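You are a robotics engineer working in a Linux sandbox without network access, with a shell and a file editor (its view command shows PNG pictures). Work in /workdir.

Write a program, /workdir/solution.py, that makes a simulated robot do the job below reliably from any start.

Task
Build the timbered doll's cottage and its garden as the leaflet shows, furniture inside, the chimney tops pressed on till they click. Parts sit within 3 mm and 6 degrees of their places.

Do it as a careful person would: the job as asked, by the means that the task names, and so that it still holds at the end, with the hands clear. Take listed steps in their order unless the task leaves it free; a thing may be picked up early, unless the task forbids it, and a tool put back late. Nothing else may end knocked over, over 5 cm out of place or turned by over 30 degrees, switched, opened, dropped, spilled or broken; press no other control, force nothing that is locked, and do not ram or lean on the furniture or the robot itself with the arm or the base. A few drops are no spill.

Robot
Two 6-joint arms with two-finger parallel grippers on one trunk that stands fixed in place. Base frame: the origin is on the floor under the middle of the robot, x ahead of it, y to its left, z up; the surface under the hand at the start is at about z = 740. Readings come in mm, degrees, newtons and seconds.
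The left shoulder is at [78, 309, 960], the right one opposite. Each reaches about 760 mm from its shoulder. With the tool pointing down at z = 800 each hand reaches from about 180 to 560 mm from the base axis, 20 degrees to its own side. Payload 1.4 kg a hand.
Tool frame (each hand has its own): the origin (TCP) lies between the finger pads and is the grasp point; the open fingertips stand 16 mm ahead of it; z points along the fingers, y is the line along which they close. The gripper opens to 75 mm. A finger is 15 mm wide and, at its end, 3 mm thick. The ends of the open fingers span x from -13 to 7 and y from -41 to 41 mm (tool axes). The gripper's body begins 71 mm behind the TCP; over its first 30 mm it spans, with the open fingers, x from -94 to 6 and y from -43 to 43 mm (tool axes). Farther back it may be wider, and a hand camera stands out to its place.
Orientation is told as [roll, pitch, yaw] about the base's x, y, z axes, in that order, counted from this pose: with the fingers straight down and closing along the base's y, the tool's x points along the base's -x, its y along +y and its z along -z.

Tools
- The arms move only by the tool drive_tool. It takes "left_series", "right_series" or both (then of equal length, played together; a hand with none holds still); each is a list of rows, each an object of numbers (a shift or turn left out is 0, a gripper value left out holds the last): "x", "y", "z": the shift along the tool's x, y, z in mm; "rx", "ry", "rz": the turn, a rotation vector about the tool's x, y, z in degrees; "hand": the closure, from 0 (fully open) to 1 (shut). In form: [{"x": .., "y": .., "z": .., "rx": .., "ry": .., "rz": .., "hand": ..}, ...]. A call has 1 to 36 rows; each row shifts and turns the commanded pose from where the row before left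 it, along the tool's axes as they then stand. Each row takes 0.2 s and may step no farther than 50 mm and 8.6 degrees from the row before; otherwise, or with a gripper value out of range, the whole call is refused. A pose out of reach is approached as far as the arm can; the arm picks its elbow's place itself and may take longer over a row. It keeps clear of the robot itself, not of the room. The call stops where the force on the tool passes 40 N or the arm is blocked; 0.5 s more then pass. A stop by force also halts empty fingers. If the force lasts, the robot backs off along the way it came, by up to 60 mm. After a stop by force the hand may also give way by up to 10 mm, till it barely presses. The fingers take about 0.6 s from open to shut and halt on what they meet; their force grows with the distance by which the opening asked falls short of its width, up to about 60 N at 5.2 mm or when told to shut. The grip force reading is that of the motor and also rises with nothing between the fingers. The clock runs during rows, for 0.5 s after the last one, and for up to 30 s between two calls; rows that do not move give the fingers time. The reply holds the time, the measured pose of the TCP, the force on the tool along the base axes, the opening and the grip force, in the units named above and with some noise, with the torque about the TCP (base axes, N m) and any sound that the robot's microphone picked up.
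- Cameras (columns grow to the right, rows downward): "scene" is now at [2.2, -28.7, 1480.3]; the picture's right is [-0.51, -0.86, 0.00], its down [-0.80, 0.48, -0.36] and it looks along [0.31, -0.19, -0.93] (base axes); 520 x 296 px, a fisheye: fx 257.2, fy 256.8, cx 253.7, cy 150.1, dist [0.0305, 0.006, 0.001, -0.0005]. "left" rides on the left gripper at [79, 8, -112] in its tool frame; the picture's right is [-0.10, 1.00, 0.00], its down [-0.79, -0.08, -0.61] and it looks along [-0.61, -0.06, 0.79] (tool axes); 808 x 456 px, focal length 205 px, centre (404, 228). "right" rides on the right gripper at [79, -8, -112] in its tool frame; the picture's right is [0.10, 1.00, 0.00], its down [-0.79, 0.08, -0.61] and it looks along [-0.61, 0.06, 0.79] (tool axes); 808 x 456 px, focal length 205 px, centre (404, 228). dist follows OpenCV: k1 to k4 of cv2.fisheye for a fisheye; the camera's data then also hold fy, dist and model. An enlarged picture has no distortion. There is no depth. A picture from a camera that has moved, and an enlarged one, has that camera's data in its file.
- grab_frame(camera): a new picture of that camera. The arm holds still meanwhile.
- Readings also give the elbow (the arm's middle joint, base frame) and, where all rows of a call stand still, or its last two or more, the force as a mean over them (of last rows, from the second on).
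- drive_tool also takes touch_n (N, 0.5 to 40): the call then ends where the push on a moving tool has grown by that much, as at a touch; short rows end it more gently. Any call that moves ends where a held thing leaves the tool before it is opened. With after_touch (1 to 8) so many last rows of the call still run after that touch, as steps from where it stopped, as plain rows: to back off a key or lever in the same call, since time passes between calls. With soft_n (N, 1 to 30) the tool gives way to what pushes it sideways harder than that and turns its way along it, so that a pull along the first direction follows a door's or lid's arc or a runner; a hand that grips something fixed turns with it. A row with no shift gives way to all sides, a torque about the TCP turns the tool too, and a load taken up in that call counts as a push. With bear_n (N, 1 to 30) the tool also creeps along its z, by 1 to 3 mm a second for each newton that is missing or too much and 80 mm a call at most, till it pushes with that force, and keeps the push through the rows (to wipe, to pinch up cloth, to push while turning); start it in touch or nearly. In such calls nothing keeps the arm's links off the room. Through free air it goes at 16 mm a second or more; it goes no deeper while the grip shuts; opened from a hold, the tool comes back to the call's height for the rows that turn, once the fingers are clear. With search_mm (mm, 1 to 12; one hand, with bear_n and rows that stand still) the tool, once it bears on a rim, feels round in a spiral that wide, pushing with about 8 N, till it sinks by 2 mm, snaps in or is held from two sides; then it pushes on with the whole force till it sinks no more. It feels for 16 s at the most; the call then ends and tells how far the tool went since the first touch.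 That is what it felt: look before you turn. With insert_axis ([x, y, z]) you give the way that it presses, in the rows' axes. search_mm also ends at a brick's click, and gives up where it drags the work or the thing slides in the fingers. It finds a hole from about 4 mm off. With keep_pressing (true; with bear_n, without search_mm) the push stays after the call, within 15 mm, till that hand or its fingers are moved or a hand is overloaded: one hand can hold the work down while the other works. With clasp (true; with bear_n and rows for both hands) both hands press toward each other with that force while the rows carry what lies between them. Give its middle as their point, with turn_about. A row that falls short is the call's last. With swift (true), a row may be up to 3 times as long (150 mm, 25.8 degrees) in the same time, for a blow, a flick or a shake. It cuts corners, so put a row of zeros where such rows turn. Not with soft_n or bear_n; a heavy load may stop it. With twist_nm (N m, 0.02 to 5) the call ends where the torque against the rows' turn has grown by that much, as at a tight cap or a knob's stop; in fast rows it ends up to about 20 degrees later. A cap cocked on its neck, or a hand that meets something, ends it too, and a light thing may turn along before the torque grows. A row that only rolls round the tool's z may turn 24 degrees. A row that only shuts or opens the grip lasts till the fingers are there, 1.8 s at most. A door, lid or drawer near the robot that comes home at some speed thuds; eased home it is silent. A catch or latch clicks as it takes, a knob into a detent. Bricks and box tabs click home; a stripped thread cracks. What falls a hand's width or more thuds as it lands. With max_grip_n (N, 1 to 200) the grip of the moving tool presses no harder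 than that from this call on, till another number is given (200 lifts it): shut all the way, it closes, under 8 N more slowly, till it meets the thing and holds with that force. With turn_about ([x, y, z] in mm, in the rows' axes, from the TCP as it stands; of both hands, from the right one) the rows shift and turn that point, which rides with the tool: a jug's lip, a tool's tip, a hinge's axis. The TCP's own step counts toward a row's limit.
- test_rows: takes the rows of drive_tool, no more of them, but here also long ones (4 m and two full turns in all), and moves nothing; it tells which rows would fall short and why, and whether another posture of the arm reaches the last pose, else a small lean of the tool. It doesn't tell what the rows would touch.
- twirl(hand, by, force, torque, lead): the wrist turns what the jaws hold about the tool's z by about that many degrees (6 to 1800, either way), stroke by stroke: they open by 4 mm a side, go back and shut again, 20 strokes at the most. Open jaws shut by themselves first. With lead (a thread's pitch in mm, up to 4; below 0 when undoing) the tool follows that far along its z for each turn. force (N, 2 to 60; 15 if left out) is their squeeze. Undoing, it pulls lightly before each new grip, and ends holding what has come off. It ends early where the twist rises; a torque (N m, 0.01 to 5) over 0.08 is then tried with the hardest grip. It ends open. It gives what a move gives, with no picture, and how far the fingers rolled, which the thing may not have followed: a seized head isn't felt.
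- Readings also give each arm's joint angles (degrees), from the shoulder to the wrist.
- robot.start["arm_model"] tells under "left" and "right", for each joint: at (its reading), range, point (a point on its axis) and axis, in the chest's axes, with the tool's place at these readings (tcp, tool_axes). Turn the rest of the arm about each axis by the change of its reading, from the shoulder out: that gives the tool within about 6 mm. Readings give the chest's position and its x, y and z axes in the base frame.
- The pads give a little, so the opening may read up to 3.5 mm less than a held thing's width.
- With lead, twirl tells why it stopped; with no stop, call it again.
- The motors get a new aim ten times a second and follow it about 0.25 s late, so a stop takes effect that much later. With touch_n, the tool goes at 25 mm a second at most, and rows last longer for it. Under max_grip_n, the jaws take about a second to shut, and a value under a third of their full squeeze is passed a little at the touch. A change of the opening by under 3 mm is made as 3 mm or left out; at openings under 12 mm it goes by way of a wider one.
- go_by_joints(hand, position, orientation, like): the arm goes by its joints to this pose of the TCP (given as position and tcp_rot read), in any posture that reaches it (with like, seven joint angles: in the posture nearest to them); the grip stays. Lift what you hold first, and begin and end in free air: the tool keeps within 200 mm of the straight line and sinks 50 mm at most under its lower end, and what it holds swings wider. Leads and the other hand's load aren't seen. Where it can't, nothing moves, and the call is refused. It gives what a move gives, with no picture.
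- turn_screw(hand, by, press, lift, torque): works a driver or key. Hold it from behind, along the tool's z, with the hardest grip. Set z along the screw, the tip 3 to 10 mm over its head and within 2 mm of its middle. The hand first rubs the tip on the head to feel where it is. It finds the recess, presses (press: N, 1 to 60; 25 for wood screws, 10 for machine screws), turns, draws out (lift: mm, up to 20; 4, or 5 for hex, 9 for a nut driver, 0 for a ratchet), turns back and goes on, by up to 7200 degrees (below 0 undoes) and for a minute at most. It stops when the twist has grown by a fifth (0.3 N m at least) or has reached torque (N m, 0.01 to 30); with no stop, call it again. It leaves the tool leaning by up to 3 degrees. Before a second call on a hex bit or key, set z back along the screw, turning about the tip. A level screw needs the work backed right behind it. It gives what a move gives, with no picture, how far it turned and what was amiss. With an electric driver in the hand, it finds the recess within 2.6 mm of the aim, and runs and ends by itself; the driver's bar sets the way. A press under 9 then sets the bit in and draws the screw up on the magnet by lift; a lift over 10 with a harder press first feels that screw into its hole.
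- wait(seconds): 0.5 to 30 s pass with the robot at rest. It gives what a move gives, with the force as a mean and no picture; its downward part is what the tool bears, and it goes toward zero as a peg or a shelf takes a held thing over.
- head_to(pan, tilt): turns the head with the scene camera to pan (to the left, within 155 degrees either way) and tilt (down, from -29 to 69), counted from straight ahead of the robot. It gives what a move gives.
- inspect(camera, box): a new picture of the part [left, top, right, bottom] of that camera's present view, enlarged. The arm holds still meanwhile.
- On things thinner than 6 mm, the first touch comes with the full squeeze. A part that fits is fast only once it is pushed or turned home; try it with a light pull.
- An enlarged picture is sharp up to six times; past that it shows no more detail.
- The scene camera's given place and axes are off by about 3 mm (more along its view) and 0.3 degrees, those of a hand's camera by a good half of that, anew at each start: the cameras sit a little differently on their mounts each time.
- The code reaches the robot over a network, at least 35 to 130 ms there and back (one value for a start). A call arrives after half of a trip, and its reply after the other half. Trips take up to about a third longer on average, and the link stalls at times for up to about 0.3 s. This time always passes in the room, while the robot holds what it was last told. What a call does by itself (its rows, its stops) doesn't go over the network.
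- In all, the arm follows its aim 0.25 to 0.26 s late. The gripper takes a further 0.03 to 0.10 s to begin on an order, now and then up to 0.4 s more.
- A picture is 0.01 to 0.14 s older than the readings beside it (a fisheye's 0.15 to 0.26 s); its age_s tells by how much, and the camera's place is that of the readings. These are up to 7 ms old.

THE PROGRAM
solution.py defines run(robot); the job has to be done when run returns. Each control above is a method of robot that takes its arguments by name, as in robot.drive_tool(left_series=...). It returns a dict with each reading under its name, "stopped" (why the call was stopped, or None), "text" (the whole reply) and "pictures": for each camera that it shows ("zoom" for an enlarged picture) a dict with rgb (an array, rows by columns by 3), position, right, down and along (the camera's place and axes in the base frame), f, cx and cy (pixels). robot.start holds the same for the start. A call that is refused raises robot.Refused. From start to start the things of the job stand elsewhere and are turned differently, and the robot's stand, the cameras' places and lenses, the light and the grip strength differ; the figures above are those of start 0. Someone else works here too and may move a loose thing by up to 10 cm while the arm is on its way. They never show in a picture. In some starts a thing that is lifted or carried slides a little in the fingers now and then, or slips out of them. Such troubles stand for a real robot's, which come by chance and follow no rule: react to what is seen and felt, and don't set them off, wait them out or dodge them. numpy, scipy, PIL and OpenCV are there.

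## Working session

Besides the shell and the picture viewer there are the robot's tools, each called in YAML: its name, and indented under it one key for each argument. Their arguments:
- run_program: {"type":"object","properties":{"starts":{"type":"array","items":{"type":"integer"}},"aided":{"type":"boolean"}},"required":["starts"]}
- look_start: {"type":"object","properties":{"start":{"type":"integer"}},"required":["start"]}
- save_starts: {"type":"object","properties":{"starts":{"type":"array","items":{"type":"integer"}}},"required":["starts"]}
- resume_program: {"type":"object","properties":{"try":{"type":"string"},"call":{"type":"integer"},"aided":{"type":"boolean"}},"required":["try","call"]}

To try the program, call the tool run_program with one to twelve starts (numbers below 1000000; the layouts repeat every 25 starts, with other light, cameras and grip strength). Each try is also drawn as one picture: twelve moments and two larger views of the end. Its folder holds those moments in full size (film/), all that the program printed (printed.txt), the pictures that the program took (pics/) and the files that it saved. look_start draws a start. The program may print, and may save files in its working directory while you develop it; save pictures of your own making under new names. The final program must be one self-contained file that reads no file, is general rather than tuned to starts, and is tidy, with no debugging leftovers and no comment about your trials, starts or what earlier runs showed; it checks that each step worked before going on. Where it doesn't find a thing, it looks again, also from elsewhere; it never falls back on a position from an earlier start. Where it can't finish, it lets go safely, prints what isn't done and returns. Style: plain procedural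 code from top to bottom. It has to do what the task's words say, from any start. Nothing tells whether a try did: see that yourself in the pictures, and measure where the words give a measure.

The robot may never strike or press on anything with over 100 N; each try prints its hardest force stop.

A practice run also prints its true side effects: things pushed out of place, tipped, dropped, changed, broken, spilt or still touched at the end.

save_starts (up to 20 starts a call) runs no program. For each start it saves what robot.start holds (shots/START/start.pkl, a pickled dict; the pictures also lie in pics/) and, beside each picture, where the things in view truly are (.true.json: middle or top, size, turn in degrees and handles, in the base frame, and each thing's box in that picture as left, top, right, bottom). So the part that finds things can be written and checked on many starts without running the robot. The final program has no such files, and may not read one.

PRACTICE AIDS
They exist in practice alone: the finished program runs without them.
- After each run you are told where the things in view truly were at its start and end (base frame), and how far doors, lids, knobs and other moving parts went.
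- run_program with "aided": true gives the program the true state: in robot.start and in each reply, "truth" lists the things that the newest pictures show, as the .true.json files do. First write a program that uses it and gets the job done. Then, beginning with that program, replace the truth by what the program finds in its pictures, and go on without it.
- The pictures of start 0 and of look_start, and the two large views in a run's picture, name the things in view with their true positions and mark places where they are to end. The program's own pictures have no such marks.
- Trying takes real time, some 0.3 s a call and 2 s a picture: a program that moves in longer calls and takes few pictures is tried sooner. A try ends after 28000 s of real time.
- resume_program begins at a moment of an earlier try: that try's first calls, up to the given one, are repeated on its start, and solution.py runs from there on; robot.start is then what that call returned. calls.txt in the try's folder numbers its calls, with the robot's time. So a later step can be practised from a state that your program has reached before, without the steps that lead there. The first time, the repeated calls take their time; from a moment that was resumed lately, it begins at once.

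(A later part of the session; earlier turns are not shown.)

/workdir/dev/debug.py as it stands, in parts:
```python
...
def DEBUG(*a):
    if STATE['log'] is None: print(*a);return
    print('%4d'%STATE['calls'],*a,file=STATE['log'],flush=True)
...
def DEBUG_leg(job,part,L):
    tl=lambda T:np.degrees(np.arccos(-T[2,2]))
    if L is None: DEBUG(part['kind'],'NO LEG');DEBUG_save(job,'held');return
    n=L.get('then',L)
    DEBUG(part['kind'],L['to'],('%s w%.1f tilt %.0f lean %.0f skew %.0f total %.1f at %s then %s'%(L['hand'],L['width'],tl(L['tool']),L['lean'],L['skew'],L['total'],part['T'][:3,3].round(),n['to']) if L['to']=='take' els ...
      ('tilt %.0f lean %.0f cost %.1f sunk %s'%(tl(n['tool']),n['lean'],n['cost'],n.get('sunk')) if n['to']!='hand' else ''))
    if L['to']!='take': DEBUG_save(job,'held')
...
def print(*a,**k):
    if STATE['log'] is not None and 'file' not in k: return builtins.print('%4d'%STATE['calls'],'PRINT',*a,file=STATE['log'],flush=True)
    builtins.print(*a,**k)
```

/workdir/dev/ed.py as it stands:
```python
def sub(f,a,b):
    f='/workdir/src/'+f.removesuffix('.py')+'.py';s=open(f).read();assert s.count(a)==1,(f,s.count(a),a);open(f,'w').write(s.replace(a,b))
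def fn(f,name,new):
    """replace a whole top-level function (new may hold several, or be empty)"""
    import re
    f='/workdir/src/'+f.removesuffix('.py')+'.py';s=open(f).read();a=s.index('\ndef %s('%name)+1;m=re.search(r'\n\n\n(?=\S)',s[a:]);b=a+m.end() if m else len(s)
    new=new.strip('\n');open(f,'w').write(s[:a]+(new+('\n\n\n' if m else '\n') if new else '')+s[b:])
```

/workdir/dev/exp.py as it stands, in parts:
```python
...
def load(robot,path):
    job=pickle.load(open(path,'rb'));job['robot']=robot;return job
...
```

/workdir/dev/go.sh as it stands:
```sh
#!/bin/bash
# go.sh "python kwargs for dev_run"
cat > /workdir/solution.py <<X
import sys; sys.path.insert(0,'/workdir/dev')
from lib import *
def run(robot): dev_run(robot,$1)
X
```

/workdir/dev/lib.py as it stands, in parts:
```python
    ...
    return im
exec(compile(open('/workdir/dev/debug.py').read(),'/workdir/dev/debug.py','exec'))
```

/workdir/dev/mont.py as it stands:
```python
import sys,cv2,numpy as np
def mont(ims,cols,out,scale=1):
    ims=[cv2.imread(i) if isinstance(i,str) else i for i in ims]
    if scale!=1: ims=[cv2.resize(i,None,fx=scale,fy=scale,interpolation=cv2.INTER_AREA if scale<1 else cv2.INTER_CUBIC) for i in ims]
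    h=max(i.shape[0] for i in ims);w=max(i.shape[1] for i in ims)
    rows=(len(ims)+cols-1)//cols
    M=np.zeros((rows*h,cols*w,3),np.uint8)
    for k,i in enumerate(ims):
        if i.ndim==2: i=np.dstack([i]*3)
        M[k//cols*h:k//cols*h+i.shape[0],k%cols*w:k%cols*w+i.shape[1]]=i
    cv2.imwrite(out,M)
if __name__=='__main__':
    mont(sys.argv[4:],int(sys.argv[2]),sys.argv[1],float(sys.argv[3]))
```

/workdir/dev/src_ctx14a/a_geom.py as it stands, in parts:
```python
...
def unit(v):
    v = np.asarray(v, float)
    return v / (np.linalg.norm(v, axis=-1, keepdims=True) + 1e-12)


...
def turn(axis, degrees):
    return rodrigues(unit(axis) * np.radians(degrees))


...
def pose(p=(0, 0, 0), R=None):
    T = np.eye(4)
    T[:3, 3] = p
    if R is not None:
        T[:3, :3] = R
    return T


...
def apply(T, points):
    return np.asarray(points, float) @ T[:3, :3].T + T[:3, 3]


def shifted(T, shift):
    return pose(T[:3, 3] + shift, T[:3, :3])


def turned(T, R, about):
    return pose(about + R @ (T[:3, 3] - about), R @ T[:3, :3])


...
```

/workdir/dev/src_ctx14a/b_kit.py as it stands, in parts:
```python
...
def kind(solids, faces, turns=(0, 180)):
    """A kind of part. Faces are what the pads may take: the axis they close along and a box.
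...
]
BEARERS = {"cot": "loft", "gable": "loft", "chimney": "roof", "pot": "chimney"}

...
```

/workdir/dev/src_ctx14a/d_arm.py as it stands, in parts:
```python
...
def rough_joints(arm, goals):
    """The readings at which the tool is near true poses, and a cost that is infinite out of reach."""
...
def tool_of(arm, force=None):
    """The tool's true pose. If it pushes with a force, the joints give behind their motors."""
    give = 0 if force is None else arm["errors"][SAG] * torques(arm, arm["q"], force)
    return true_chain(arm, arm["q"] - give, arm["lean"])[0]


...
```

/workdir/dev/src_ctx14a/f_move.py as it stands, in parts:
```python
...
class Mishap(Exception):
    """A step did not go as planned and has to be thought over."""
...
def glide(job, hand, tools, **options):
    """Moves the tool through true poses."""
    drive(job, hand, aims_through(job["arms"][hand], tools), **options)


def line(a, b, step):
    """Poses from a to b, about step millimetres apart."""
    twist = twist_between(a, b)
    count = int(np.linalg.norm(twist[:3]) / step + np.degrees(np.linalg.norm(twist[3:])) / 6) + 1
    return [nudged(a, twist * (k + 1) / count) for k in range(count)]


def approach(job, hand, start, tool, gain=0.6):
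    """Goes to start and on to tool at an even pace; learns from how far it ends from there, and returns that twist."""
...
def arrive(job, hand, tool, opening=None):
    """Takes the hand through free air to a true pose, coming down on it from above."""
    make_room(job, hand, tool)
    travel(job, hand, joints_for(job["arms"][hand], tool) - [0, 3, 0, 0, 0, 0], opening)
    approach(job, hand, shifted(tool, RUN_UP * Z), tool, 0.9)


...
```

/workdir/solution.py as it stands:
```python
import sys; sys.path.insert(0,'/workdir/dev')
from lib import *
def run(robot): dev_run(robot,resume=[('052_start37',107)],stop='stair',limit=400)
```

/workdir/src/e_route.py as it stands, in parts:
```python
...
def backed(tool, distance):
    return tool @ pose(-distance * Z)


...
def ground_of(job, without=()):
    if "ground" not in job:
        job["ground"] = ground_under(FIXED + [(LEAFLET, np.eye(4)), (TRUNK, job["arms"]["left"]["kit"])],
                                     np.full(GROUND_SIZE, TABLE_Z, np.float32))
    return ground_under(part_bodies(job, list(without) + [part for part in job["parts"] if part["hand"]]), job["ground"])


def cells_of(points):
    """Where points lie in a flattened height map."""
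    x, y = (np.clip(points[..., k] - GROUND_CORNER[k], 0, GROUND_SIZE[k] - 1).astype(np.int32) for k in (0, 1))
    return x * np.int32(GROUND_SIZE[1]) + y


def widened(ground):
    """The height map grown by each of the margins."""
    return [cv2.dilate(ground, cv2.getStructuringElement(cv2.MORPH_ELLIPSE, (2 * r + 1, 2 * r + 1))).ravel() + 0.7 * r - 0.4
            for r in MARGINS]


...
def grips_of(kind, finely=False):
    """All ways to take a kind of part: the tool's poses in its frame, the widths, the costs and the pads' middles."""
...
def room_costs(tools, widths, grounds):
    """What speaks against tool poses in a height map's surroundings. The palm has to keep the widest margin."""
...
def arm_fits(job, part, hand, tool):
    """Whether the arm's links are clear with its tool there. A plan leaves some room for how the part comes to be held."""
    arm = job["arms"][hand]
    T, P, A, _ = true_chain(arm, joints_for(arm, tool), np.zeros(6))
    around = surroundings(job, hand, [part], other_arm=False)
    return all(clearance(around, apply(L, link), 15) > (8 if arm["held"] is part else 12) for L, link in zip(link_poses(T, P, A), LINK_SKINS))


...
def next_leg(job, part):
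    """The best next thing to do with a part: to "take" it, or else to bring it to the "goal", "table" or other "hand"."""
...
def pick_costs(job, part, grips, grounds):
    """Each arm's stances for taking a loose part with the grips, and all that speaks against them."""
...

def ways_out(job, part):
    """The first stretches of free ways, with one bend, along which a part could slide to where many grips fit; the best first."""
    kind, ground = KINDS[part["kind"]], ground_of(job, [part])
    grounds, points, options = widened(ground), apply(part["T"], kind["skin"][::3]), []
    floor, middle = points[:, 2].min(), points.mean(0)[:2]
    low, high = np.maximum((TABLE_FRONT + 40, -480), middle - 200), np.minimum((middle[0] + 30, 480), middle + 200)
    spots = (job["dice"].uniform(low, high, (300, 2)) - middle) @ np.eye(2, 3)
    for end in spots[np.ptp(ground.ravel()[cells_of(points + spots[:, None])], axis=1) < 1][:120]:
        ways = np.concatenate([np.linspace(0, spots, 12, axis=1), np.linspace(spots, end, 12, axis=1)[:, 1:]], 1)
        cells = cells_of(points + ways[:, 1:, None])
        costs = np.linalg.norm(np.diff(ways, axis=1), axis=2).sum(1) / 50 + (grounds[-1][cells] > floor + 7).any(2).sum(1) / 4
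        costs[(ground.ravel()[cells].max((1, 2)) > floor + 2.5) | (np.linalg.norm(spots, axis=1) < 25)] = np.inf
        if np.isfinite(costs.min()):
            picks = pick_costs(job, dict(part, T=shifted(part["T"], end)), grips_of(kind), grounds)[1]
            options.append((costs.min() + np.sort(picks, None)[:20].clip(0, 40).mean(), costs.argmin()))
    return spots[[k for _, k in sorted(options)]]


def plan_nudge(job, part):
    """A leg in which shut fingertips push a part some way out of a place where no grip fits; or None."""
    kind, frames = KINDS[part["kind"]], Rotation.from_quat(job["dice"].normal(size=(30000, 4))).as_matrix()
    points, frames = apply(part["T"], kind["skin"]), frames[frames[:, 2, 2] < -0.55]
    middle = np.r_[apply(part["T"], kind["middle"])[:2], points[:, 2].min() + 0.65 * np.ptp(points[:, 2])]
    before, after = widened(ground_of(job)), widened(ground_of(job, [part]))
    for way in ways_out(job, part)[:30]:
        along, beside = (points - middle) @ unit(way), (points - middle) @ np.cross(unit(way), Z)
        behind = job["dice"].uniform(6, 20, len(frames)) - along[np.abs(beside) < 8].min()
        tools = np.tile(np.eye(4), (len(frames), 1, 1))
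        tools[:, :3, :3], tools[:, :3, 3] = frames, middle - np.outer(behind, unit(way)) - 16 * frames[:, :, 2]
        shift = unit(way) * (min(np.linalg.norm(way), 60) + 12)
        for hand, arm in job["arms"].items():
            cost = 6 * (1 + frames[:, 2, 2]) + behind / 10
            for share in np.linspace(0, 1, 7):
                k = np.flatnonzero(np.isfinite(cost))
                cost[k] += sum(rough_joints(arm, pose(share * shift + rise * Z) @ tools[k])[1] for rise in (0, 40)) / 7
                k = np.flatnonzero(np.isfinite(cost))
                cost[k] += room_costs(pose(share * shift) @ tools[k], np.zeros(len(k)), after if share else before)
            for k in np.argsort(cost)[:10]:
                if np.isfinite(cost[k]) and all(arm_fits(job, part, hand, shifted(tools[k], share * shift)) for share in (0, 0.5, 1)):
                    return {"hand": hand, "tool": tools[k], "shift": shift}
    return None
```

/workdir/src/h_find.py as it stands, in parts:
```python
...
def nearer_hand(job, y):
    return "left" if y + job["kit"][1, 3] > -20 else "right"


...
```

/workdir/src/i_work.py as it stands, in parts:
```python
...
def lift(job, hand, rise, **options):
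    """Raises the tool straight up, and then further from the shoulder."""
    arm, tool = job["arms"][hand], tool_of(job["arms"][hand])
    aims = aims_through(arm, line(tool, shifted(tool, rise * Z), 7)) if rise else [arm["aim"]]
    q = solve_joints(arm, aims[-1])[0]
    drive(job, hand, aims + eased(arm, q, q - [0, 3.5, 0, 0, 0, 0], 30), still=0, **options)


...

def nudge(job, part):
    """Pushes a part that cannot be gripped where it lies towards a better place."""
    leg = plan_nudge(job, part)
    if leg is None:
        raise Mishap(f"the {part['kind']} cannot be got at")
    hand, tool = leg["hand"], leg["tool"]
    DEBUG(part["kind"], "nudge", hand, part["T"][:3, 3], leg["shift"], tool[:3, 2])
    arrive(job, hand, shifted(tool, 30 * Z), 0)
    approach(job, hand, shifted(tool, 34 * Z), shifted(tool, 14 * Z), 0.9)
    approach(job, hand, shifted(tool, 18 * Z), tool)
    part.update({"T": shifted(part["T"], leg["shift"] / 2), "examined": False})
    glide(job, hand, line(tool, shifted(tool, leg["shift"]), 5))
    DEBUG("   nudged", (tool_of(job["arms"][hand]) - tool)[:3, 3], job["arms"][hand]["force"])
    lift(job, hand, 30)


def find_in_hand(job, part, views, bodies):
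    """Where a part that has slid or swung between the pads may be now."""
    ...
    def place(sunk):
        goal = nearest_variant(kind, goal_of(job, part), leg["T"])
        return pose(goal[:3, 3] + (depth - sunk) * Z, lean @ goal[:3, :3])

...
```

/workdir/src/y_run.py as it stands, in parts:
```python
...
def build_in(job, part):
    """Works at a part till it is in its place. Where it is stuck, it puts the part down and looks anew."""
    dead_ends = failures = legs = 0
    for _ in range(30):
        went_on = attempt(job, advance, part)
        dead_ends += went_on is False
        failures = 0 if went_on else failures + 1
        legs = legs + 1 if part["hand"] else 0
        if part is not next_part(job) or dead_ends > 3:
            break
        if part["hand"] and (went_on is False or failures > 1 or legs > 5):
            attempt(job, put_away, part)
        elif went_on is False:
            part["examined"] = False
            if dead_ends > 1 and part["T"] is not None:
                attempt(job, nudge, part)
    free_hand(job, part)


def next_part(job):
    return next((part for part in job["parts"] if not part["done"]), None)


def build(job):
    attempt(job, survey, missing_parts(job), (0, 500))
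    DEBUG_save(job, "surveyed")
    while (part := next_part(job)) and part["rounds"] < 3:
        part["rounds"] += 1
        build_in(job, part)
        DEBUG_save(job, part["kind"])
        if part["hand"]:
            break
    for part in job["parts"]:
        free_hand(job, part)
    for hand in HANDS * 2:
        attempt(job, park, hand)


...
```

```bash
cd /workdir && cat > dev/t.py <<'E'
from lib import *
job=pickle.load(open('runs/052_start37/job107.pkl','rb'))
part=job['parts'][0];arm=job['arms']['left'];kind=KINDS['stair']
dice=np.random.default_rng(0)
R=Rotation.from_quat(dice.normal(size=(60000,4))).as_matrix();R=R[R[:,2,2]<-.4]
G=ground_of(job);grounds=widened(G)
print(ways_out(job,part)[:30].round().tolist())
for z in (2.7,5.5):
  print('z',z,'x=',list(range(60,150,8)))
  for y in range(335,245,-8):
    row=[]
    for x in range(60,150,8):
        T=np.tile(np.eye(4),(len(R),1,1));T[:,:3,:3]=R;T[:,:3,3]=np.array((x,y,z))-16*R[:,:,2]
        if G.ravel()[cells_of(np.array([x,y,0.]))]>5: row.append('   #');continue
        q,c=rough_joints(arm,T);k=np.flatnonzero(np.isfinite(c))
        row.append('%4d'%np.isfinite(room_costs(T[k],np.zeros(len(k)),grounds)).sum())
    print(y,''.join(row))
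E
python3 dev/t.py
```

```text
[[23.0, 110.0, 0.0], [27.0, 126.0, 0.0], [23.0, 110.0, 0.0], [23.0, 110.0, 0.0], [23.0, 110.0, 0.0], [23.0, 110.0, 0.0], [23.0, 110.0, 0.0], [23.0, 110.0, 0.0], [27.0, 126.0, 0.0], [27.0, 126.0, 0.0], [27.0, 126.0, 0.0], [27.0, 126.0, 0.0], [27.0, 126.0, 0.0], [23.0, 110.0, 0.0], [12.0, 131.0, 0.0], [27.0, 126.0, 0.0], [12.0, 131.0, 0.0], [23.0, 110.0, 0.0], [12.0, 131.0, 0.0], [23.0, 110.0, 0.0], [27.0, 126.0, 0.0], [27.0, 126.0, 0.0], [23.0, 110.0, 0.0], [27.0, 126.0, 0.0], [23.0, 110.0, 0.0], [27.0, 126.0, 0.0], [27.0, 126.0, 0.0], [23.0, 110.0, 0.0], [18.0, 45.0, 0.0], [18.0, 45.0, 0.0]]
z 2.7 x= [60, 68, 76, 84, 92, 100, 108, 116, 124, 132, 140, 148]
335    6  14 310 284 299 238 189 169 151 127 154 128
327    7   7 278 256 261 209 160 135 132 106 125 120
319    2   6 211  93   0  19 118 117 120  87  94 118
311    2   4 164   0   #   0   0   3  77  71  69 113
303    0   1  29   #   #   #   #   0   0   2  39 100
295    0   0   0   #   #   #   #   #   #   0   0  13
287    0   0   #   #   #   #   #   0   0   0   0   0
279    0   0   #   #   0   0   0   0   2   0   1   0
271    0   0   0   0   1   0   2   5   2   1   7   0
263    0   0   0   0   2   3   3   5   0   0   7   0
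255    0   0   0   0   2   4   3   3   0   0   7   0
247    0   0   0   0   2   2   1   3   0   0   6   0
z 5.5 x= [60, 68, 76, 84, 92, 100, 108, 116, 124, 132, 140, 148]
335  290 333 355 330 337 285 222 202 178 151 182 154
327  223 277 317 285 296 255 188 160 160 127 145 143
319  141 221 264 156   0  39 149 138 139 116 112 136
311   95 171 205   3   #   0   0   6  99  97  84 129
303   40 108  83   #   #   #   #   0   0   2  62 121
295    9  42   1   #   #   #   #   #   #   0   8  45
287    3   7   #   #   #   #   #   0   0   0   0   0
279    0   0   #   #   0   0   0   0   3   0   9   0
271    0   0   0   0   2   2   8   9   4   4  11   0
263    0   0   0   0   9   3   6   8   0   0   9   0
255    0   0   0   1   6   4   6   4   0   0   7   0
247    0   0   0   1   5   2   1   3   0   0   8   0
```

```bash
cd /workdir && cat > dev/t.py <<'E'
from lib import *
job=pickle.load(open('runs/052_start37/job107.pkl','rb'))
part=job['parts'][0];arm=job['arms']['left'];kind=KINDS['stair']
def rep(tag):
    grounds=widened(ground_of(job,[part]))
    g=grips_of(kind,True);p,c=pick_costs(job,part,g,grounds);k=np.argsort(c[0])[:3]
    print(tag,np.isfinite(c).sum(),[(round(c[0,i],1),g['width'][i],round(np.degrees(np.arccos(-p[0]['tool'][i,2,2]))),p[0]['lean'][i],p[0]['skew'][i],p[0]['tool'][i,:3,0].round(1)) for i in k if np.isfinite(c[0,i])])
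rep('as is')
T0=part['T']
for yaw in (-40,-30,-20,-10,10,20,30,40,60):
    for dy in (0,20,45):
        part['T']=shifted(turned(T0,turn(Z,yaw),apply(T0,kind['middle'])),np.array([3,dy,0.]));rep((yaw,dy))
part['T']=T0
for i in range(1,8):
    job['parts'][i]['T']=job['parts'][i]['goal'];rep('without '+job['parts'][i]['kind'])
E
python3 dev/t.py | sed 's/np.float64//g;s/array//g'
```

```text
as is 0 []
(-40, 0) 8 [((18.3), np.int64(49), 45, (0.0), (-15.0), ([-0.7, -0.1, -0.7])), ((18.5), np.int64(49), 45, (0.0), (-15.0), ([-0.7, -0.1, -0.7])), ((18.7), np.int64(49), 45, (0.0), (-15.0), ([-0.7, -0.1, -0.7]))]
(-40, 20) 10 [((45.7), np.int64(42), 50, (0.0), (24.0), ([-0.5,  0.4, -0.8])), ((45.8), np.int64(42), 50, (0.0), (24.0), ([-0.5,  0.4, -0.8])), ((46.1), np.int64(42), 50, (0.0), (24.0), ([-0.5,  0.4, -0.8]))]
(-40, 45) 10 [((55.6), np.int64(42), 50, (0.0), (27.0), ([-0.5,  0.4, -0.8])), ((55.8), np.int64(42), 50, (0.0), (27.0), ([-0.5,  0.4, -0.8])), ((55.9), np.int64(42), 50, (0.0), (27.0), ([-0.5,  0.4, -0.8]))]
(-30, 0) 6 [((35.5), np.int64(49), 40, (0.0), (-24.0), ([-0.8, -0.1, -0.6])), ((37.5), np.int64(49), 45, (0.0), (-24.0), ([-0.7, -0.1, -0.7])), ((37.7), np.int64(49), 45, (0.0), (-24.0), ([-0.7, -0.1, -0.7]))]
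(-30, 20) 30 [((17.2), np.int64(42), 50, (0.0), (12.0), ([-0.5,  0.5, -0.8])), ((18.7), np.int64(42), 50, (0.0), (12.0), ([-0.5,  0.5, -0.8])), ((18.9), np.int64(42), 50, (0.0), (12.0), ([-0.5,  0.5, -0.8]))]
(-30, 45) 24 [((22.5), np.int64(42), 50, (0.0), (15.0), ([-0.5,  0.4, -0.8])), ((22.6), np.int64(42), 50, (0.0), (15.0), ([-0.5,  0.4, -0.8])), ((24.0), np.int64(42), 50, (0.0), (15.0), ([-0.5,  0.4, -0.8]))]
(-20, 0) 0 []
(-20, 20) 21 [((8.0), np.int64(42), 50, (0.0), (3.0), ([-0.5,  0.4, -0.8])), ((10.9), np.int64(42), 50, (0.0), (6.0), ([-0.5,  0.4, -0.8])), ((11.0), np.int64(42), 50, (0.0), (6.0), ([-0.5,  0.4, -0.8]))]
(-20, 45) 43 [((9.8), np.int64(42), 50, (0.0), (6.0), ([-0.5,  0.4, -0.8])), ((11.2), np.int64(42), 50, (0.0), (6.0), ([-0.5,  0.4, -0.8])), ((11.3), np.int64(42), 50, (0.0), (6.0), ([-0.5,  0.4, -0.8]))]
(-10, 0) 0 []
(-10, 20) 11 [((3.8), np.int64(42), 45, (0.0), (0.0), ([-0.6,  0.4, -0.7])), ((4.1), np.int64(42), 45, (0.0), (0.0), ([-0.6,  0.4, -0.7])), ((4.4), np.int64(42), 45, (0.0), (0.0), ([-0.6,  0.4, -0.7]))]
(-10, 45) 45 [((4.1), np.int64(42), 45, (0.0), (0.0), ([-0.6,  0.4, -0.7])), ((4.1), np.int64(42), 50, (0.0), (0.0), ([-0.5,  0.4, -0.8])), ((4.4), np.int64(42), 45, (0.0), (0.0), ([-0.6,  0.4, -0.7]))]
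(10, 0) 1 [((37.2), np.int64(42), 35, (0.0), (27.0), ([-0.8, -0.2, -0.6]))]
(10, 20) 4 [((33.2), np.int64(42), 45, (0.0), (-21.0), ([-0.6,  0.4, -0.7])), ((33.7), np.int64(42), 45, (0.0), (-21.0), ([-0.6,  0.4, -0.7])), ((39.2), np.int64(42), 45, (0.0), (-24.0), ([-0.5,  0.5, -0.7]))]
(10, 45) 47 [((2.4), np.int64(42), 40, (0.0), (0.0), ([-0.7,  0.2, -0.6])), ((2.5), np.int64(42), 45, (0.0), (0.0), ([-0.7,  0.2, -0.7])), ((2.5), np.int64(42), 40, (0.0), (0.0), ([-0.7,  0.2, -0.6]))]
(20, 0) 1 [((15.8), np.int64(42), 35, (0.0), (15.0), ([-0.8, -0.1, -0.6]))]
(20, 20) 10 [((24.2), np.int64(42), 35, (0.0), (21.0), ([-0.8, -0.2, -0.6])), ((25.1), np.int64(42), 35, (0.0), (21.0), ([-0.8, -0.2, -0.6])), ((30.2), np.int64(42), 35, (0.0), (24.0), ([-0.8, -0.2, -0.6]))]
(20, 45) 40 [((10.0), np.int64(42), 40, (0.0), (-9.0), ([-0.7,  0.2, -0.6])), ((10.1), np.int64(42), 40, (0.0), (-9.0), ([-0.7,  0.2, -0.6])), ((10.2), np.int64(42), 40, (0.0), (-9.0), ([-0.7,  0.2, -0.6]))]
(30, 0) 3 [((6.7), np.int64(42), 35, (0.0), (3.0), ([-0.8, -0.1, -0.6])), ((14.2), np.int64(42), 35, (3.0), (0.0), ([-0.8, -0. , -0.6])), ((14.7), np.int64(42), 35, (-6.0), (0.0), ([-0.8, -0.1, -0.6]))]
(30, 20) 7 [((9.9), np.int64(42), 35, (0.0), (9.0), ([-0.8, -0.2, -0.6])), ((11.9), np.int64(42), 35, (0.0), (12.0), ([-0.8, -0.2, -0.6])), ((12.1), np.int64(42), 35, (0.0), (12.0), ([-0.8, -0.2, -0.6]))]
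(30, 45) 34 [((16.1), np.int64(42), 40, (0.0), (15.0), ([-0.7, -0.2, -0.6])), ((16.1), np.int64(42), 40, (0.0), (15.0), ([-0.7, -0.2, -0.6])), ((21.4), np.int64(42), 40, (0.0), (18.0), ([-0.7, -0.3, -0.6]))]
(40, 0) 3 [((6.9), np.int64(42), 35, (0.0), (-3.0), ([-0.8, -0.2, -0.6])), ((11.7), np.int64(42), 35, (0.0), (-12.0), ([-0.8, -0. , -0.6])), ((12.4), np.int64(42), 35, (0.0), (-12.0), ([-0.8, -0. , -0.6]))]
(40, 20) 12 [((2.7), np.int64(42), 35, (0.0), (0.0), ([-0.8, -0.2, -0.6])), ((3.0), np.int64(42), 35, (0.0), (0.0), ([-0.8, -0.2, -0.6])), ((3.2), np.int64(42), 35, (0.0), (0.0), ([-0.8, -0.2, -0.6]))]
(40, 45) 13 [((5.7), np.int64(42), 40, (0.0), (3.0), ([-0.7, -0.2, -0.6])), ((6.5), np.int64(42), 40, (0.0), (3.0), ([-0.7, -0.2, -0.6])), ((7.1), np.int64(42), 40, (0.0), (6.0), ([-0.7, -0.3, -0.6]))]
(60, 0) 1 [((19.9), np.int64(49), 51, (12.0), (0.0), ([-0.2,  0.6, -0.7]))]
(60, 20) 34 [((27.7), np.int64(49), 50, (0.0), (18.0), ([-0.5,  0.4, -0.8])), ((27.8), np.int64(49), 50, (0.0), (18.0), ([-0.5,  0.4, -0.8])), ((27.8), np.int64(49), 50, (0.0), (18.0), ([-0.5,  0.4, -0.8]))]
(60, 45) 29 [((7.5), np.int64(42), 40, (0.0), (-6.0), ([-0.7, -0.4, -0.6])), ((7.6), np.int64(42), 40, (0.0), (-6.0), ([-0.7, -0.4, -0.6])), ((9.4), np.int64(42), 40, (0.0), (-9.0), ([-0.7, -0.3, -0.6]))]
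without fireplace 0 []
without long wall 12 [((3.8), np.int64(42), 40, (0.0), (0.0), ([-0.7,  0.3, -0.6])), ((5.1), np.int64(42), 40, (0.0), (0.0), ([-0.7,  0.3, -0.6])), ((8.8), np.int64(42), 45, (0.0), (-6.0), ([-0.6,  0.4, -0.7]))]
without side wall 12 [((3.8), np.int64(42), 40, (0.0), (0.0), ([-0.7,  0.3, -0.6])), ((5.1), np.int64(42), 40, (0.0), (0.0), ([-0.7,  0.3, -0.6])), ((8.8), np.int64(42), 45, (0.0), (-6.0), ([-0.6,  0.4, -0.7]))]
without side wall 12 [((3.8), np.int64(42), 40, (0.0), (0.0), ([-0.7,  0.3, -0.6])), ((5.1), np.int64(42), 40, (0.0), (0.0), ([-0.7,  0.3, -0.6])), ((8.8), np.int64(42), 45, (0.0), (-6.0), ([-0.6,  0.4, -0.7]))]
without door 12 [((3.8), np.int64(42), 40, (0.0), (0.0), ([-0.7,  0.3, -0.6])), ((5.1), np.int64(42), 40, (0.0), (0.0), ([-0.7,  0.3, -0.6])), ((8.8), np.int64(42), 45, (0.0), (-6.0), ([-0.6,  0.4, -0.7]))]
without window 38 [((3.5), np.int64(42), 40, (0.0), (0.0), ([-0.7,  0.3, -0.6])), ((3.8), np.int64(42), 40, (0.0), (0.0), ([-0.7,  0.3, -0.6])), ((3.8), np.int64(42), 40, (0.0), (0.0), ([-0.7,  0.3, -0.6]))]
without window 38 [((3.5), np.int64(42), 40, (0.0), (0.0), ([-0.7,  0.3, -0.6])), ((3.8), np.int64(42), 40, (0.0), (0.0), ([-0.7,  0.3, -0.6])), ((3.8), np.int64(42), 40, (0.0), (0.0), ([-0.7,  0.3, -0.6]))]
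```

```bash
cd /workdir && cat > dev/t.py <<'E'
import sys;sys.path.insert(0,'/workdir/dev')
from ed import *
s=open('/workdir/src/e_route.py').read()
s=s[:s.index('def ways_out(')]+'''def ways_out(job, part):
    """The free ways along which a part could slide a little; first those after which it can best be taken, however it turns."""
    kind, ground = KINDS[part["kind"]], ground_of(job, [part])
    grounds, points, middle = widened(ground), apply(part["T"], kind["skin"]), apply(part["T"], kind["middle"])
    options = []
    for angle in np.arange(0, 360, 20) + job["dice"].uniform(0, 20):
        way = 45 * turn(Z, angle) @ X
        below = ground.ravel()[cells_of(points + np.linspace(0.2, 1.1, 10)[:, None, None] * way)]
        if below.max() < points[:, 2].min() + 2.5 and middle[0] + way[0] > TABLE_FRONT + 40:
            ends = [dict(part, T=shifted(turned(part["T"], turn(Z, yaw), middle), way)) for yaw in (-25, 0, 25)]
            costs = [min(pick_costs(job, end, grips_of(kind, True), grounds)[1].min(), 40) for end in ends]
            options.append((np.mean(costs) + np.linalg.norm(middle + way - [-150, 0, 0]) / 10, way))
    return [way for _, way in sorted(options, key=lambda option: option[0])]


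def plan_nudge(job, part):
    """A leg in which shut fingertips push a part out of a place where no grip fits; or None."""
    kind, dice = KINDS[part["kind"]], job["dice"]
    points, middle = apply(part["T"], kind["skin"]), apply(part["T"], kind["middle"])
    before, after = widened(ground_of(job)), widened(ground_of(job, [part]))
    frames = Rotation.from_quat(dice.normal(size=(400000, 4))).as_matrix()
    frames = frames[frames[:, 2, 2] < -0.55]
    for way in ways_out(job, part)[:5]:
        axes = np.array([unit(way), np.cross(Z, unit(way)), Z])
        local = (points - middle) @ axes.T
        rear, floor, height = local[np.abs(local[:, 1]) < 10, 0].min(), local[:, 2].min(), np.ptp(local[:, 2])
        offsets = dice.uniform((-22, -8, 0.45 * height), (-5, 8, 0.8 * height), (len(frames), 3))
        tools = np.tile(np.eye(4), (len(frames), 1, 1))
        tools[:, :3, :3], tools[:, :3, 3] = frames, middle + (offsets + [rear, 0, floor]) @ axes - 16 * frames[:, :, 2]
        shifts = np.linspace(0, 1.25, 7)[:, None] * way
        for hand in sorted(HANDS, key=lambda hand: hand != nearer_hand(job, middle[1])):
            cost = 6 * (1 + frames[:, 2, 2]) + np.abs(offsets) @ [0.1, 0.3, 0.2]
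            for shift in shifts:
                for some in np.array_split(np.flatnonzero(np.isfinite(cost)), 40):
                    there = pose(shift) @ tools[some]
                    cost[some] += sum(rough_joints(job["arms"][hand], pose(rise * Z) @ there)[1] for rise in (0, 40)) / len(shifts)
                    k = np.isfinite(cost[some])
                    cost[some[k]] += room_costs(there[k], np.zeros(k.sum()), after if shift.any() else before)
            for k in np.argsort(cost)[:10]:
                if np.isfinite(cost[k]) and all(arm_fits(job, part, hand, shifted(tools[k], shift)) for shift in shifts[::3]):
                    return {"hand": hand, "tool": tools[k], "shift": shifts[-1]}
    return None
'''
open('/workdir/src/e_route.py','w').write(s)
E
python3 dev/t.py; cat > dev/t.py <<'E'
from lib import *
job=pickle.load(open('runs/052_start37/job107.pkl','rb'))
part=job['parts'][0];T0=part['T']
for i in range(3):
    part['T']=T0
    t=time.time();leg=plan_nudge(job,part)
    if leg is None: print('none');continue
    print(leg['hand'],leg['tool'][:3,2],leg['tool'][:3,0],apply(leg['tool'],16*Z),leg['shift'],time.time()-t,room_costs(leg['tool'][None],np.zeros(1),widened(ground_of(job))))
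    part['T']=shifted(part['T'],leg['shift']*0.8)
    L=next_leg(job,part);DEBUG_leg(job,part,L)
E
python3 dev/t.py
```

```text
left [ 0.62 -0.31 -0.72] [-0.54 -0.83 -0.12] [ 88.29 337.76   0.47] [ 12.01 -54.95   0.  ] 6.475078582763672 [0.]
stair NO LEG
left [ 0.46 -0.22 -0.86] [ 0.04  0.97 -0.22] [ 91.69 268.7    4.05] [ 7.06 55.8   0.  ] 3.7411046028137207 [3.]
stair take left w42.0 tilt 45 lean 0 skew 0 total 18.3 at [ 84. 342.  -0.] then hand 
left [ 0.62 -0.33 -0.71] [-0.66 -0.72 -0.23] [ 92.78 331.58   1.83] [  7.32 -55.77   0.  ] 4.067681074142456 [0.]
stair take left w42.0 tilt 35 lean 0 skew 15 total 40.1 at [ 85. 253.  -0.] then table tilt 35 lean 0 cost 0.5 sunk None
```

```bash
cd /workdir && cat > dev/t.py <<'E'
import sys;sys.path.insert(0,'/workdir/dev')
from ed import *
fn('e_route','plan_nudge','''def plan_nudge(job, part, hand):
    """The pose from which shut fingertips can push a part out of a place where no grip fits, and the shift; or None."""
    kind, arm, dice = KINDS[part["kind"]], job["arms"][hand], job["dice"]
    points, middle = apply(part["T"], kind["skin"]), apply(part["T"], kind["middle"])
    before, after = widened(ground_of(job)), widened(ground_of(job, [part]))
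    frames = np.tile(pose(middle), (200000, 1, 1))
    frames[:, :3, :3] = Rotation.from_quat(dice.normal(size=(len(frames), 4))).as_matrix()
    frames = backed(frames[frames[:, 2, 2] < -0.55], 16)
    frames = frames[np.isfinite(rough_joints(arm, frames)[1])]
    for way in ways_out(job, part)[:4] if len(frames) else ():
        axes = np.array([unit(way), np.cross(Z, unit(way)), Z])
        local = (points - middle) @ axes.T
        rear, floor, height = local[np.abs(local[:, 1]) < 10, 0].min(), local[:, 2].min(), np.ptp(local[:, 2])
        shifts = np.linspace(0, 1.25, 7)[:, None] * way
        options = []
        for _ in range(80):
            tools, offsets = dice.choice(frames, 3000), dice.uniform((-22, -10, 0.45 * height), (-5, 10, 0.8 * height), (3000, 3))
            tools[:, :3, 3] += (offsets + [rear, 0, floor]) @ axes
            cost = 6 * (1 + tools[:, 2, 2]) + np.abs(offsets) @ [0.1, 0.3, 0.2]
            for shift in shifts:
                tools, cost = tools[np.isfinite(cost)], cost[np.isfinite(cost)]
                cost += room_costs(pose(shift) @ tools, np.zeros(len(tools)), after if shift.any() else before)
                cost += sum(rough_joints(arm, pose(shift + rise * Z) @ tools)[1] for rise in (0, 40)) / len(shifts)
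            options += [(cost[k], tools[k]) for k in np.argsort(cost)[:1] if np.isfinite(cost[k])]
        for _, tool in sorted(options, key=lambda option: option[0]):
            if all(arm_fits(job, part, hand, shifted(tool, shift)) for shift in shifts[::3]):
                return tool, shifts[-1]
    return None
''')
fn('i_work','nudge','''def nudge(job, part):
    """Pushes a part that cannot be gripped where it lies towards a better place."""
    hand = nearer_hand(job, part["T"][1, 3])
    plan = plan_nudge(job, part, hand)
    if plan is None:
        raise Mishap(f"the {part['kind']} cannot be got at")
    tool, shift = plan
    DEBUG(part["kind"], "nudge", hand, part["T"][:3, 3], shift, tool[:3, 2])
    arrive(job, hand, shifted(tool, 30 * Z), 0)
    for _ in range(3):
        approach(job, hand, shifted(tool, 34 * Z), shifted(tool, 14 * Z), 0.7)
    error = approach(job, hand, shifted(tool, 18 * Z), tool)
    part.update({"T": shifted(part["T"], shift / 2), "examined": False})
    glide(job, hand, line(tool, shifted(tool, shift), 5))
    DEBUG("   nudged", error[:3], (tool_of(job["arms"][hand]) - tool)[:3, 3], job["arms"][hand]["force"])
    lift(job, hand, 30)
''')
sub('i_work','    error = approach(job, hand, shifted(tool, 18 * Z), tool)\n    part.update({"T": shifted(part["T"], shift / 2)','    approach(job, hand, shifted(tool, 18 * Z), tool)\n    part.update({"T": shifted(part["T"], shift / 2)')
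sub('i_work','DEBUG("   nudged", error[:3], ','DEBUG("   nudged", ')
E
python3 dev/t.py; cat > dev/t.py <<'E'
from lib import *
job=pickle.load(open('runs/052_start37/job107.pkl','rb'))
part=job['parts'][0];T0=part['T']
for i in range(5):
    part['T']=T0
    t=time.time();leg=plan_nudge(job,part,'left')
    if leg is None: print('none');continue
    tool,shift=leg
    print(tool[:3,2],tool[:3,0],apply(tool,16*Z),shift,time.time()-t,room_costs(tool[None],np.zeros(1),widened(ground_of(job))))
    part['T']=shifted(part['T'],shift*0.8)
    L=next_leg(job,part);DEBUG_leg(job,part,L)
E
python3 dev/t.py
```

```text
[ 0.66 -0.29 -0.7 ] [-0.63 -0.72 -0.3 ] [ 91.19 336.28   1.87] [  7.73 -55.72   0.  ] 11.970041513442993 [0.]
stair take left w42.0 tilt 35 lean 0 skew 18 total 43.5 at [ 85. 253.  -0.] then table tilt 35 lean 0 cost 0.5 sunk None
[ 0.65 -0.4  -0.65] [-0.56 -0.82 -0.07] [ 89.21 334.7   -0.05] [ 10.43 -55.27   0.  ] 9.630120038986206 [0.]
stair NO LEG
[ 0.5  -0.2  -0.84] [-0.09  0.96 -0.28] [ 95.82 265.83   5.04] [ 4.22 56.09  0.  ] 4.668748140335083 [1.2]
stair take left w42.0 tilt 45 lean 0 skew 0 total 18.7 at [ 82. 342.  -0.] then hand 
[ 0.63 -0.36 -0.69] [-0.43 -0.9   0.08] [ 94.18 337.52   1.26] [  4.11 -56.1    0.  ] 7.867995500564575 [0.]
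stair take left w42.0 tilt 35 lean 0 skew 18 total 46.5 at [ 82. 252.  -0.] then hand 
[ 0.6  -0.12 -0.79] [-0.73 -0.5  -0.48] [ 95.43 330.83   1.29] [  4.15 -56.1    0.  ] 8.527059078216553 [0.]
stair take left w42.0 tilt 35 lean 0 skew 18 total 44.1 at [ 82. 252.  -0.] then table tilt 35 lean 0 cost 0.5 sunk None
```

```bash
cd /workdir && sed -i 's/for angle in np.arange(0, 360, 20) + job\["dice"\].uniform(0, 20):/for angle in np.arange(0, 360, 10) + job["dice"].uniform(0, 10):/' src/e_route.py && python3 dev/t.py && cat > dev/t2.py <<'E'
from lib import *
job=pickle.load(open('runs/052_start37/job107.pkl','rb'))
part=job['parts'][0]
for i in range(3): print([round(np.degrees(np.arctan2(w[1],w[0]))) for w in ways_out(job,part)])
E
python3 dev/t2.py
```

```text
[ 0.48 -0.08 -0.87] [-0.13  0.98 -0.16] [ 95.32 269.28   5.27] [ 1.03 56.24  0.  ] 12.251421689987183 [1.2]
stair take left w42.0 tilt 40 lean 0 skew 0 total 19.0 at [ 80. 342.  -0.] then hand 
[ 0.49 -0.23 -0.84] [-0.08  0.95 -0.3 ] [ 93.68 269.97   4.53] [ 7.13 55.8   0.  ] 8.937598466873169 [3.]
stair take left w42.0 tilt 45 lean 0 skew 0 total 18.3 at [ 84. 342.  -0.] then hand 
[ 0.5  -0.17 -0.85] [-0.24  0.92 -0.32] [ 95.86 269.52   3.82] [ 1.   56.24  0.  ] 8.605336666107178 [1.2]
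stair take left w42.0 tilt 40 lean 0 skew 0 total 19.0 at [ 80. 342.  -0.] then hand 
[ 0.51 -0.04 -0.86] [-0.26  0.94 -0.2 ] [ 96.58 269.52   5.19] [-0.56 56.25  0.  ] 11.601545095443726 [1.2]
stair take left w42.0 tilt 45 lean 0 skew 0 total 19.3 at [ 78. 342.  -0.] then hand 
[ 0.52 -0.09 -0.85] [-0.26  0.93 -0.26] [ 96.93 269.53   4.51] [ 0.51 56.25  0.  ] 10.324783086776733 [1.2]
stair take left w42.0 tilt 40 lean 0 skew 0 total 19.0 at [ 79. 342.  -0.] then hand 
[86, 76, -84, 66, 56, 46, 36, -74, 16, 26]
[87, 77, -83, 67, 57, 47, 37, -93, 17, 27]
[85, 75, -85, 65, 55, 45, 35, -75, 15, 25]
```

```bash
cd /workdir && cat > dev/t.py <<'E'
import sys;sys.path.insert(0,'/workdir/dev')
from ed import *
sub('b_kit','''BEARERS = {''','''# A stage cannot be begun before those below it are finished; the ground floor is stage 0.
STAGES = {"loft": 1, "cot": 2, "gable": 2, "roof": 3, "chimney": 4, "pot": 5, "barrel": 6, "tree": 6, "fence": 6}
BEARERS = {''')
fn('y_run','next_part','''def next_part(job):
    """The first part that is still to do. One that has long been stuck lets the others of its stage go first."""
    return min((part for part in job["parts"] if not part["done"]), default=None,
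               key=lambda part: (STAGES.get(part["kind"], 0), part["rounds"] // 2))
''')
sub('y_run','''part["rounds"] < 3:
        part["rounds"] += 1
        build_in(job, part)
''','''part["rounds"] < 4:
        build_in(job, part)
        part["rounds"] += 1
''')
sub('y_run','''            if dead_ends > 1 and part["T"] is not None:
''','''            if dead_ends > 1 and part["T"] is not None and apply(part["T"], KINDS[part["kind"]]["skin"])[:, 2].min() < LAWN_Z + 2:
''')
E
python3 dev/t.py; python3 dev/names.py; dev/go.sh "resume=[('052_start37',107)],stop='stair',limit=450"
```

```text
unused set()
```

resume_program:
  try: "runs/052_start37"
  call: 107

```text
start 37: the program ran to its end; ended at 493 s after 127 calls; force stops 0; side effects: none; picture: runs/059_start37/film.png
truly, at the start (base frame, mm): long wall panel middle [628.0, 252.0, 778.0], turned -90.0 degrees; red door panel middle [576.0, 340.0, 778.0], turned -90.0 degrees; side wall panel middle [524.0, 220.0, 778.0], turned -90.0 degrees; window panel middle [524.0, 340.0, 778.0], turned -90.0 degrees; side wall panel middle [576.0, 220.0, 778.0], turned -90.0 degrees; window panel middle [472.0, 202.0, 778.0], turned -90.0 degrees; brick fireplace middle [493.0, 340.0, 772.0], turned 177.0 degrees; stair flight middle [695.0, 306.0, 749.0], turned -116.0 degrees; loft floor middle [392.0, 255.0, 763.0], turned -90.0 degrees; gable panel middle [468.0, -195.0, 774.0], turned -90.0 degrees; gable panel middle [520.0, -195.0, 774.0], turned -90.0 degrees; attic cot middle [413.0, -243.0, 757.0], turned -37.0 degrees; slate roof middle [598.0, -339.0, 787.0], turned 163.0 degrees; chimney stack middle [446.0, -383.0, 755.0], turned -102.0 degrees; picket fence middle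 [438.0, 75.0, 763.0], turned -90.0 degrees; picket fence middle [438.0, -35.0, 763.0], turned -90.0 degrees
truly, at the end (base frame, mm): long wall panel middle [627.0, 253.0, 778.0], turned -90.0 degrees; red door panel middle [576.0, 340.0, 778.0], turned -90.0 degrees; side wall panel middle [524.0, 220.0, 778.0], turned -90.0 degrees; side wall panel middle [576.0, 220.0, 778.0], turned -90.0 degrees; window panel middle [472.0, 202.0, 778.0], turned -90.0 degrees; brick fireplace middle [493.0, 340.0, 772.0], turned 177.0 degrees; stair flight middle [610.0, 48.0, 787.0], turned -90.0 degrees; loft floor middle [392.0, 255.0, 763.0], turned -90.0 degrees; gable panel middle [468.0, -195.0, 774.0], turned -90.0 degrees; gable panel middle [520.0, -195.0, 774.0], turned -90.0 degrees; attic cot middle [413.0, -243.0, 757.0], turned -37.0 degrees; slate roof middle [598.0, -339.0, 787.0], turned 163.0 degrees; chimney stack middle [446.0, -383.0, 755.0], turned -102.0 degrees; picket fence middle [438.0, 75.0, 763.0], turned -90.0 degrees; picket fence middle [438.0, -35.0, 763.0], turned -90.0 degrees; tiny apple tree middle [341.0, 77.0, 759.0], turned -90.0 degrees
```

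```bash
cd /workdir && cut -c1-190 runs/059_start37/log.txt | grep -v "hover\| q " | head -70
```

```text
 107 resumed /workdir/runs/052_start37/job107.pkl
 113    examined stair 2 (np.float64(0.7582173594082078), np.float64(0.30588004692087856))
 113 stair NO LEG
 113 SAVED held clock 229 real 13 cpu 9
 117    examined stair 2 (np.float64(0.014443342578311), np.float64(0.03979426148242474))
 117 stair NO LEG
 117 SAVED held clock 243 real 20 cpu 13
 117 stair nudge left [ 79.43 297.31   0.18] [ 3.43 56.15  0.  ] [ 0.45 -0.32 -0.83]
 124    nudged [ 6.04 44.9   0.54] [-5.5 -1.2  2. ]
 131    examined stair 2 (np.float64(12.530988535407573), np.float64(4.416475936744181))
 131 stair take left w42.0 tilt 45 lean 0 skew 0 total 18.4 at [ 84. 338.   0.] then hand 
 136    last look 0.83 [-0.21 -0.42  0.1 ] [-0.31  0.04  0.  ]
 138    close_on [-0.3  -3.74 -1.32] [0.26 0.43 0.21]
 139    close_on [-1.85 -2.24  0.86] [0.26 0.52 0.21]
 140    close_on [-0.17 -0.31  1.38] [-0.07 -0.14 -0.06]
 141    grip 40.9 42 53.2
 142 stair table  tilt 45 lean 0 cost 2.0 sunk None
 142 SAVED held clock 307 real 55 cpu 27
 147    held 0.78 ['0.53'] [ 0.68 -1.01  0.49] [ 0.01  0.2  -0.42] sd [0.38 0.32 0.15]
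 160    examined stair 2 (np.float64(2.1574927125164254), np.float64(3.5213816632982224))
 160 stair take right w42.0 tilt 30 lean 0 skew 0 total 15.9 at [-209. -190.    9.] then hand 
 166    last look 0.07 [-0.19  2.09  0.01] [-0.02 -0.07  1.23]
 172    examined stair 2 (np.float64(31.447972906620468), np.float64(5.371009289861646))
 172 stair take right w49.0 tilt 10 lean 0 skew 0 total 17.2 at [-204. -159.    9.] then table tilt 10 lean 0 cost 0.4 sunk None
 177    last look 0.89 [ 0.29  0.48 -0.39] [-0.22 -0.2  -0.07]
 179    close_on [1.93 1.48 1.86] [-0.09 -0.42 -0.12]
 180    close_on [2.46 1.41 1.7 ] [ 0.43 -0.29  0.12]
 181    close_on [ 0.38  0.15 -0.16] [0.31 0.04 0.14]
 182    grip 47.9 49 53.3
 183 stair table  tilt 10 lean 0 cost 0.5 sunk None
 183 SAVED held clock 394 real 103 cpu 40
 187    held 0.86 ['0.80'] [ 0.46 -0.13 -1.05] [-0.41 -0.4  -0.11] sd [0.1  0.13 0.18]
 200    examined stair 2 (np.float64(1.1448751040931195), np.float64(0.145407468502561))
 200 stair take left w6.0 tilt 40 lean 0 skew 0 total 8.6 at [-199.    2.    9.] then goal tilt 50 lean 0 cost 2.2 sunk 4
 206    last look 0.93 [ 0.44  0.38 -1.09] [-0.38 -0.12 -0.06]
 208    close_on [ 1.46  4.78 -0.65] [ 0.51 -0.18  0.18]
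 209    close_on [ 2.6   1.82 -0.14] [-0.11 -0.4   0.17]
 210    close_on [ 0.37  0.45 -0.23] [-0.1  -0.39 -0.04]
 211    grip 4.6 6 53.0
 212 stair goal  tilt 50 lean 0 cost 2.2 sunk 4
 212 SAVED held clock 455 real 132 cpu 47
 220    held 0.65 ['0.78', '0.77'] [ 0.15 -0.63 -0.48] [-0.18 -0.03 -0.03] sd [0.16 0.16 0.14]
 224    held 0.61 ['0.75', '0.73'] [-0.11  0.21 -0.02] [ 0.08 -0.13 -0.02] sd [0.17 0.16 0.15]
 224    aligned 0.26 0.21
 225    lowered to 4 errors 0.46 -1.46 [-1.5 -0.4  4.1]
 227    held 0.58 ['0.35', '0.74'] [0.62 0.16 0.99] [-0.4  -0.09  0.16] sd [0.19 0.17 0.17]
 227    entered 0.77 -0.50
 233    placed 0.87 off 0.93 angle 0.28 [ 0.92  0.16 -0.03]
 234 SAVED stair clock 493 real 156 cpu 54
 234 END cpu 54 real 156
```

```bash
cd /workdir && cat dev/stack.py; for s in 45 46 47 48 49 50 57 60 65 28; do echo S$s; grep -E "  stack (roof|chimney)" runs/057_start$s/log.txt | tail -2 | cut -c1-150; done; ls runs/057_start45 | grep -v job
```

```text
import sys,glob,re
for d in sorted(glob.glob('/workdir/runs/%s_start*'%sys.argv[1]),key=lambda d:int(d.split('start')[1])):
    L=open(d+'/log.txt').read().split('\n');out='';b=None;on=False
    v=lambda l:[float(x) for x in re.findall(r'\[([^\]\']*)\]',l)[0].split()]
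    for i,l in enumerate(L):
        if 'SAVED gable' in l: on=True
        if not on: continue
        if ' placed ' in l: pl=v(l)
        if 'SAVED roof' in l: out+='roof y %.1f'%pl[1]
        if 'SAVED chimney' in l: out+=' chim %.1f,%.1f'%tuple(pl[:2])
        if ' bearer ' in l: b=v(l)
        if 'pot press' in l: out+='\n    %s before %.1f,%.1f:'%(l.split()[0],*b[:2])
        if 'snap' in l: out+=' snap'
        if 'PRINT' in l: out+=' STOP'
        if 'stack roof' in l: r=v(l);c=v(L[i+1]);out+=' (r%.1f c%.1f,%.1f)'%(r[1],c[0]-r[0],c[1]-r[1])
    print(d.split('/')[-1],out)
S45
 940    stack roof 0.79 ['0.85', '0.93'] [0.78 1.43 0.72] [ 0.27  0.12 -0.25]
 940    stack chimney 0.74 ['0.85', '0.93'] [0.57 0.81 0.51] [ -0.02   0.49 178.64]
S46
 968    stack roof 0.77 ['0.87', '0.82'] [0.6  0.58 0.54] [ 0.16 -0.09 -0.2 ]
 968    stack chimney 0.77 ['0.87', '0.82'] [0.49 0.24 0.46] [ -0.5    0.23 178.3 ]
S47
 940    stack roof 0.71 ['0.85', '0.95'] [0.85 1.08 0.48] [ 0.23  0.11 -0.14]
 940    stack chimney 0.88 ['0.85', '0.95'] [1.06 1.   0.53] [ -0.02  -0.56 178.41]
S48
 905    stack roof 0.71 ['0.93', '0.94'] [1.37 1.44 0.45] [ 0.2   0.13 -0.16]
 905    stack chimney 0.75 ['0.93', '0.94'] [1.31 0.89 0.48] [ 1.   -0.19 -0.77]
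S49
1079    stack roof 0.84 ['0.66', '0.71'] [ 0.72 -0.21  0.84] [ 0.13 -0.07 -0.57]
1079    stack chimney 0.65 ['0.66', '0.71'] [ 0.72 -1.21  0.96] [ -0.3    0.08 177.88]
S50
1667    stack roof 0.73 ['0.80', '0.80'] [0.89 1.1  0.12] [ 0.25 -0.05  0.16]
1667    stack chimney 0.83 ['0.80', '0.80'] [ 0.97  0.85 -0.16] [0.72 0.22 1.85]
S57
 947    stack roof 0.76 ['0.84', '0.94'] [0.42 1.31 0.44] [0.25 0.03 0.13]
 947    stack chimney 0.92 ['0.84', '0.94'] [0.41 0.95 0.18] [ -0.58  -0.06 179.78]
S60
 972    stack roof 0.69 ['0.72', '0.96'] [ 0.42  1.3  -0.09] [0.24 0.31 0.25]
 972    stack chimney 0.75 ['0.72', '0.96'] [ 0.49  0.6  -0.05] [  0.46  -0.37 177.94]
S65
1109    stack roof 0.74 ['0.90', '0.93'] [0.59 1.1  0.76] [0.2  0.02 0.1 ]
1109    stack chimney 0.89 ['0.90', '0.93'] [0.65 1.13 0.5 ] [  -0.26    1.44 -179.82]
S28
 925    stack roof 0.86 ['0.87', '0.92'] [ 1.31 -0.69  0.47] [0.22 0.05 0.53]
 925    stack chimney 0.64 ['0.87', '0.92'] [ 1.78 -1.06  0.33] [   0.33   -0.39 -179.36]
calls.txt
dbg
film
film.png
log.txt
moves.txt
pics
printed.txt
solution.py
```

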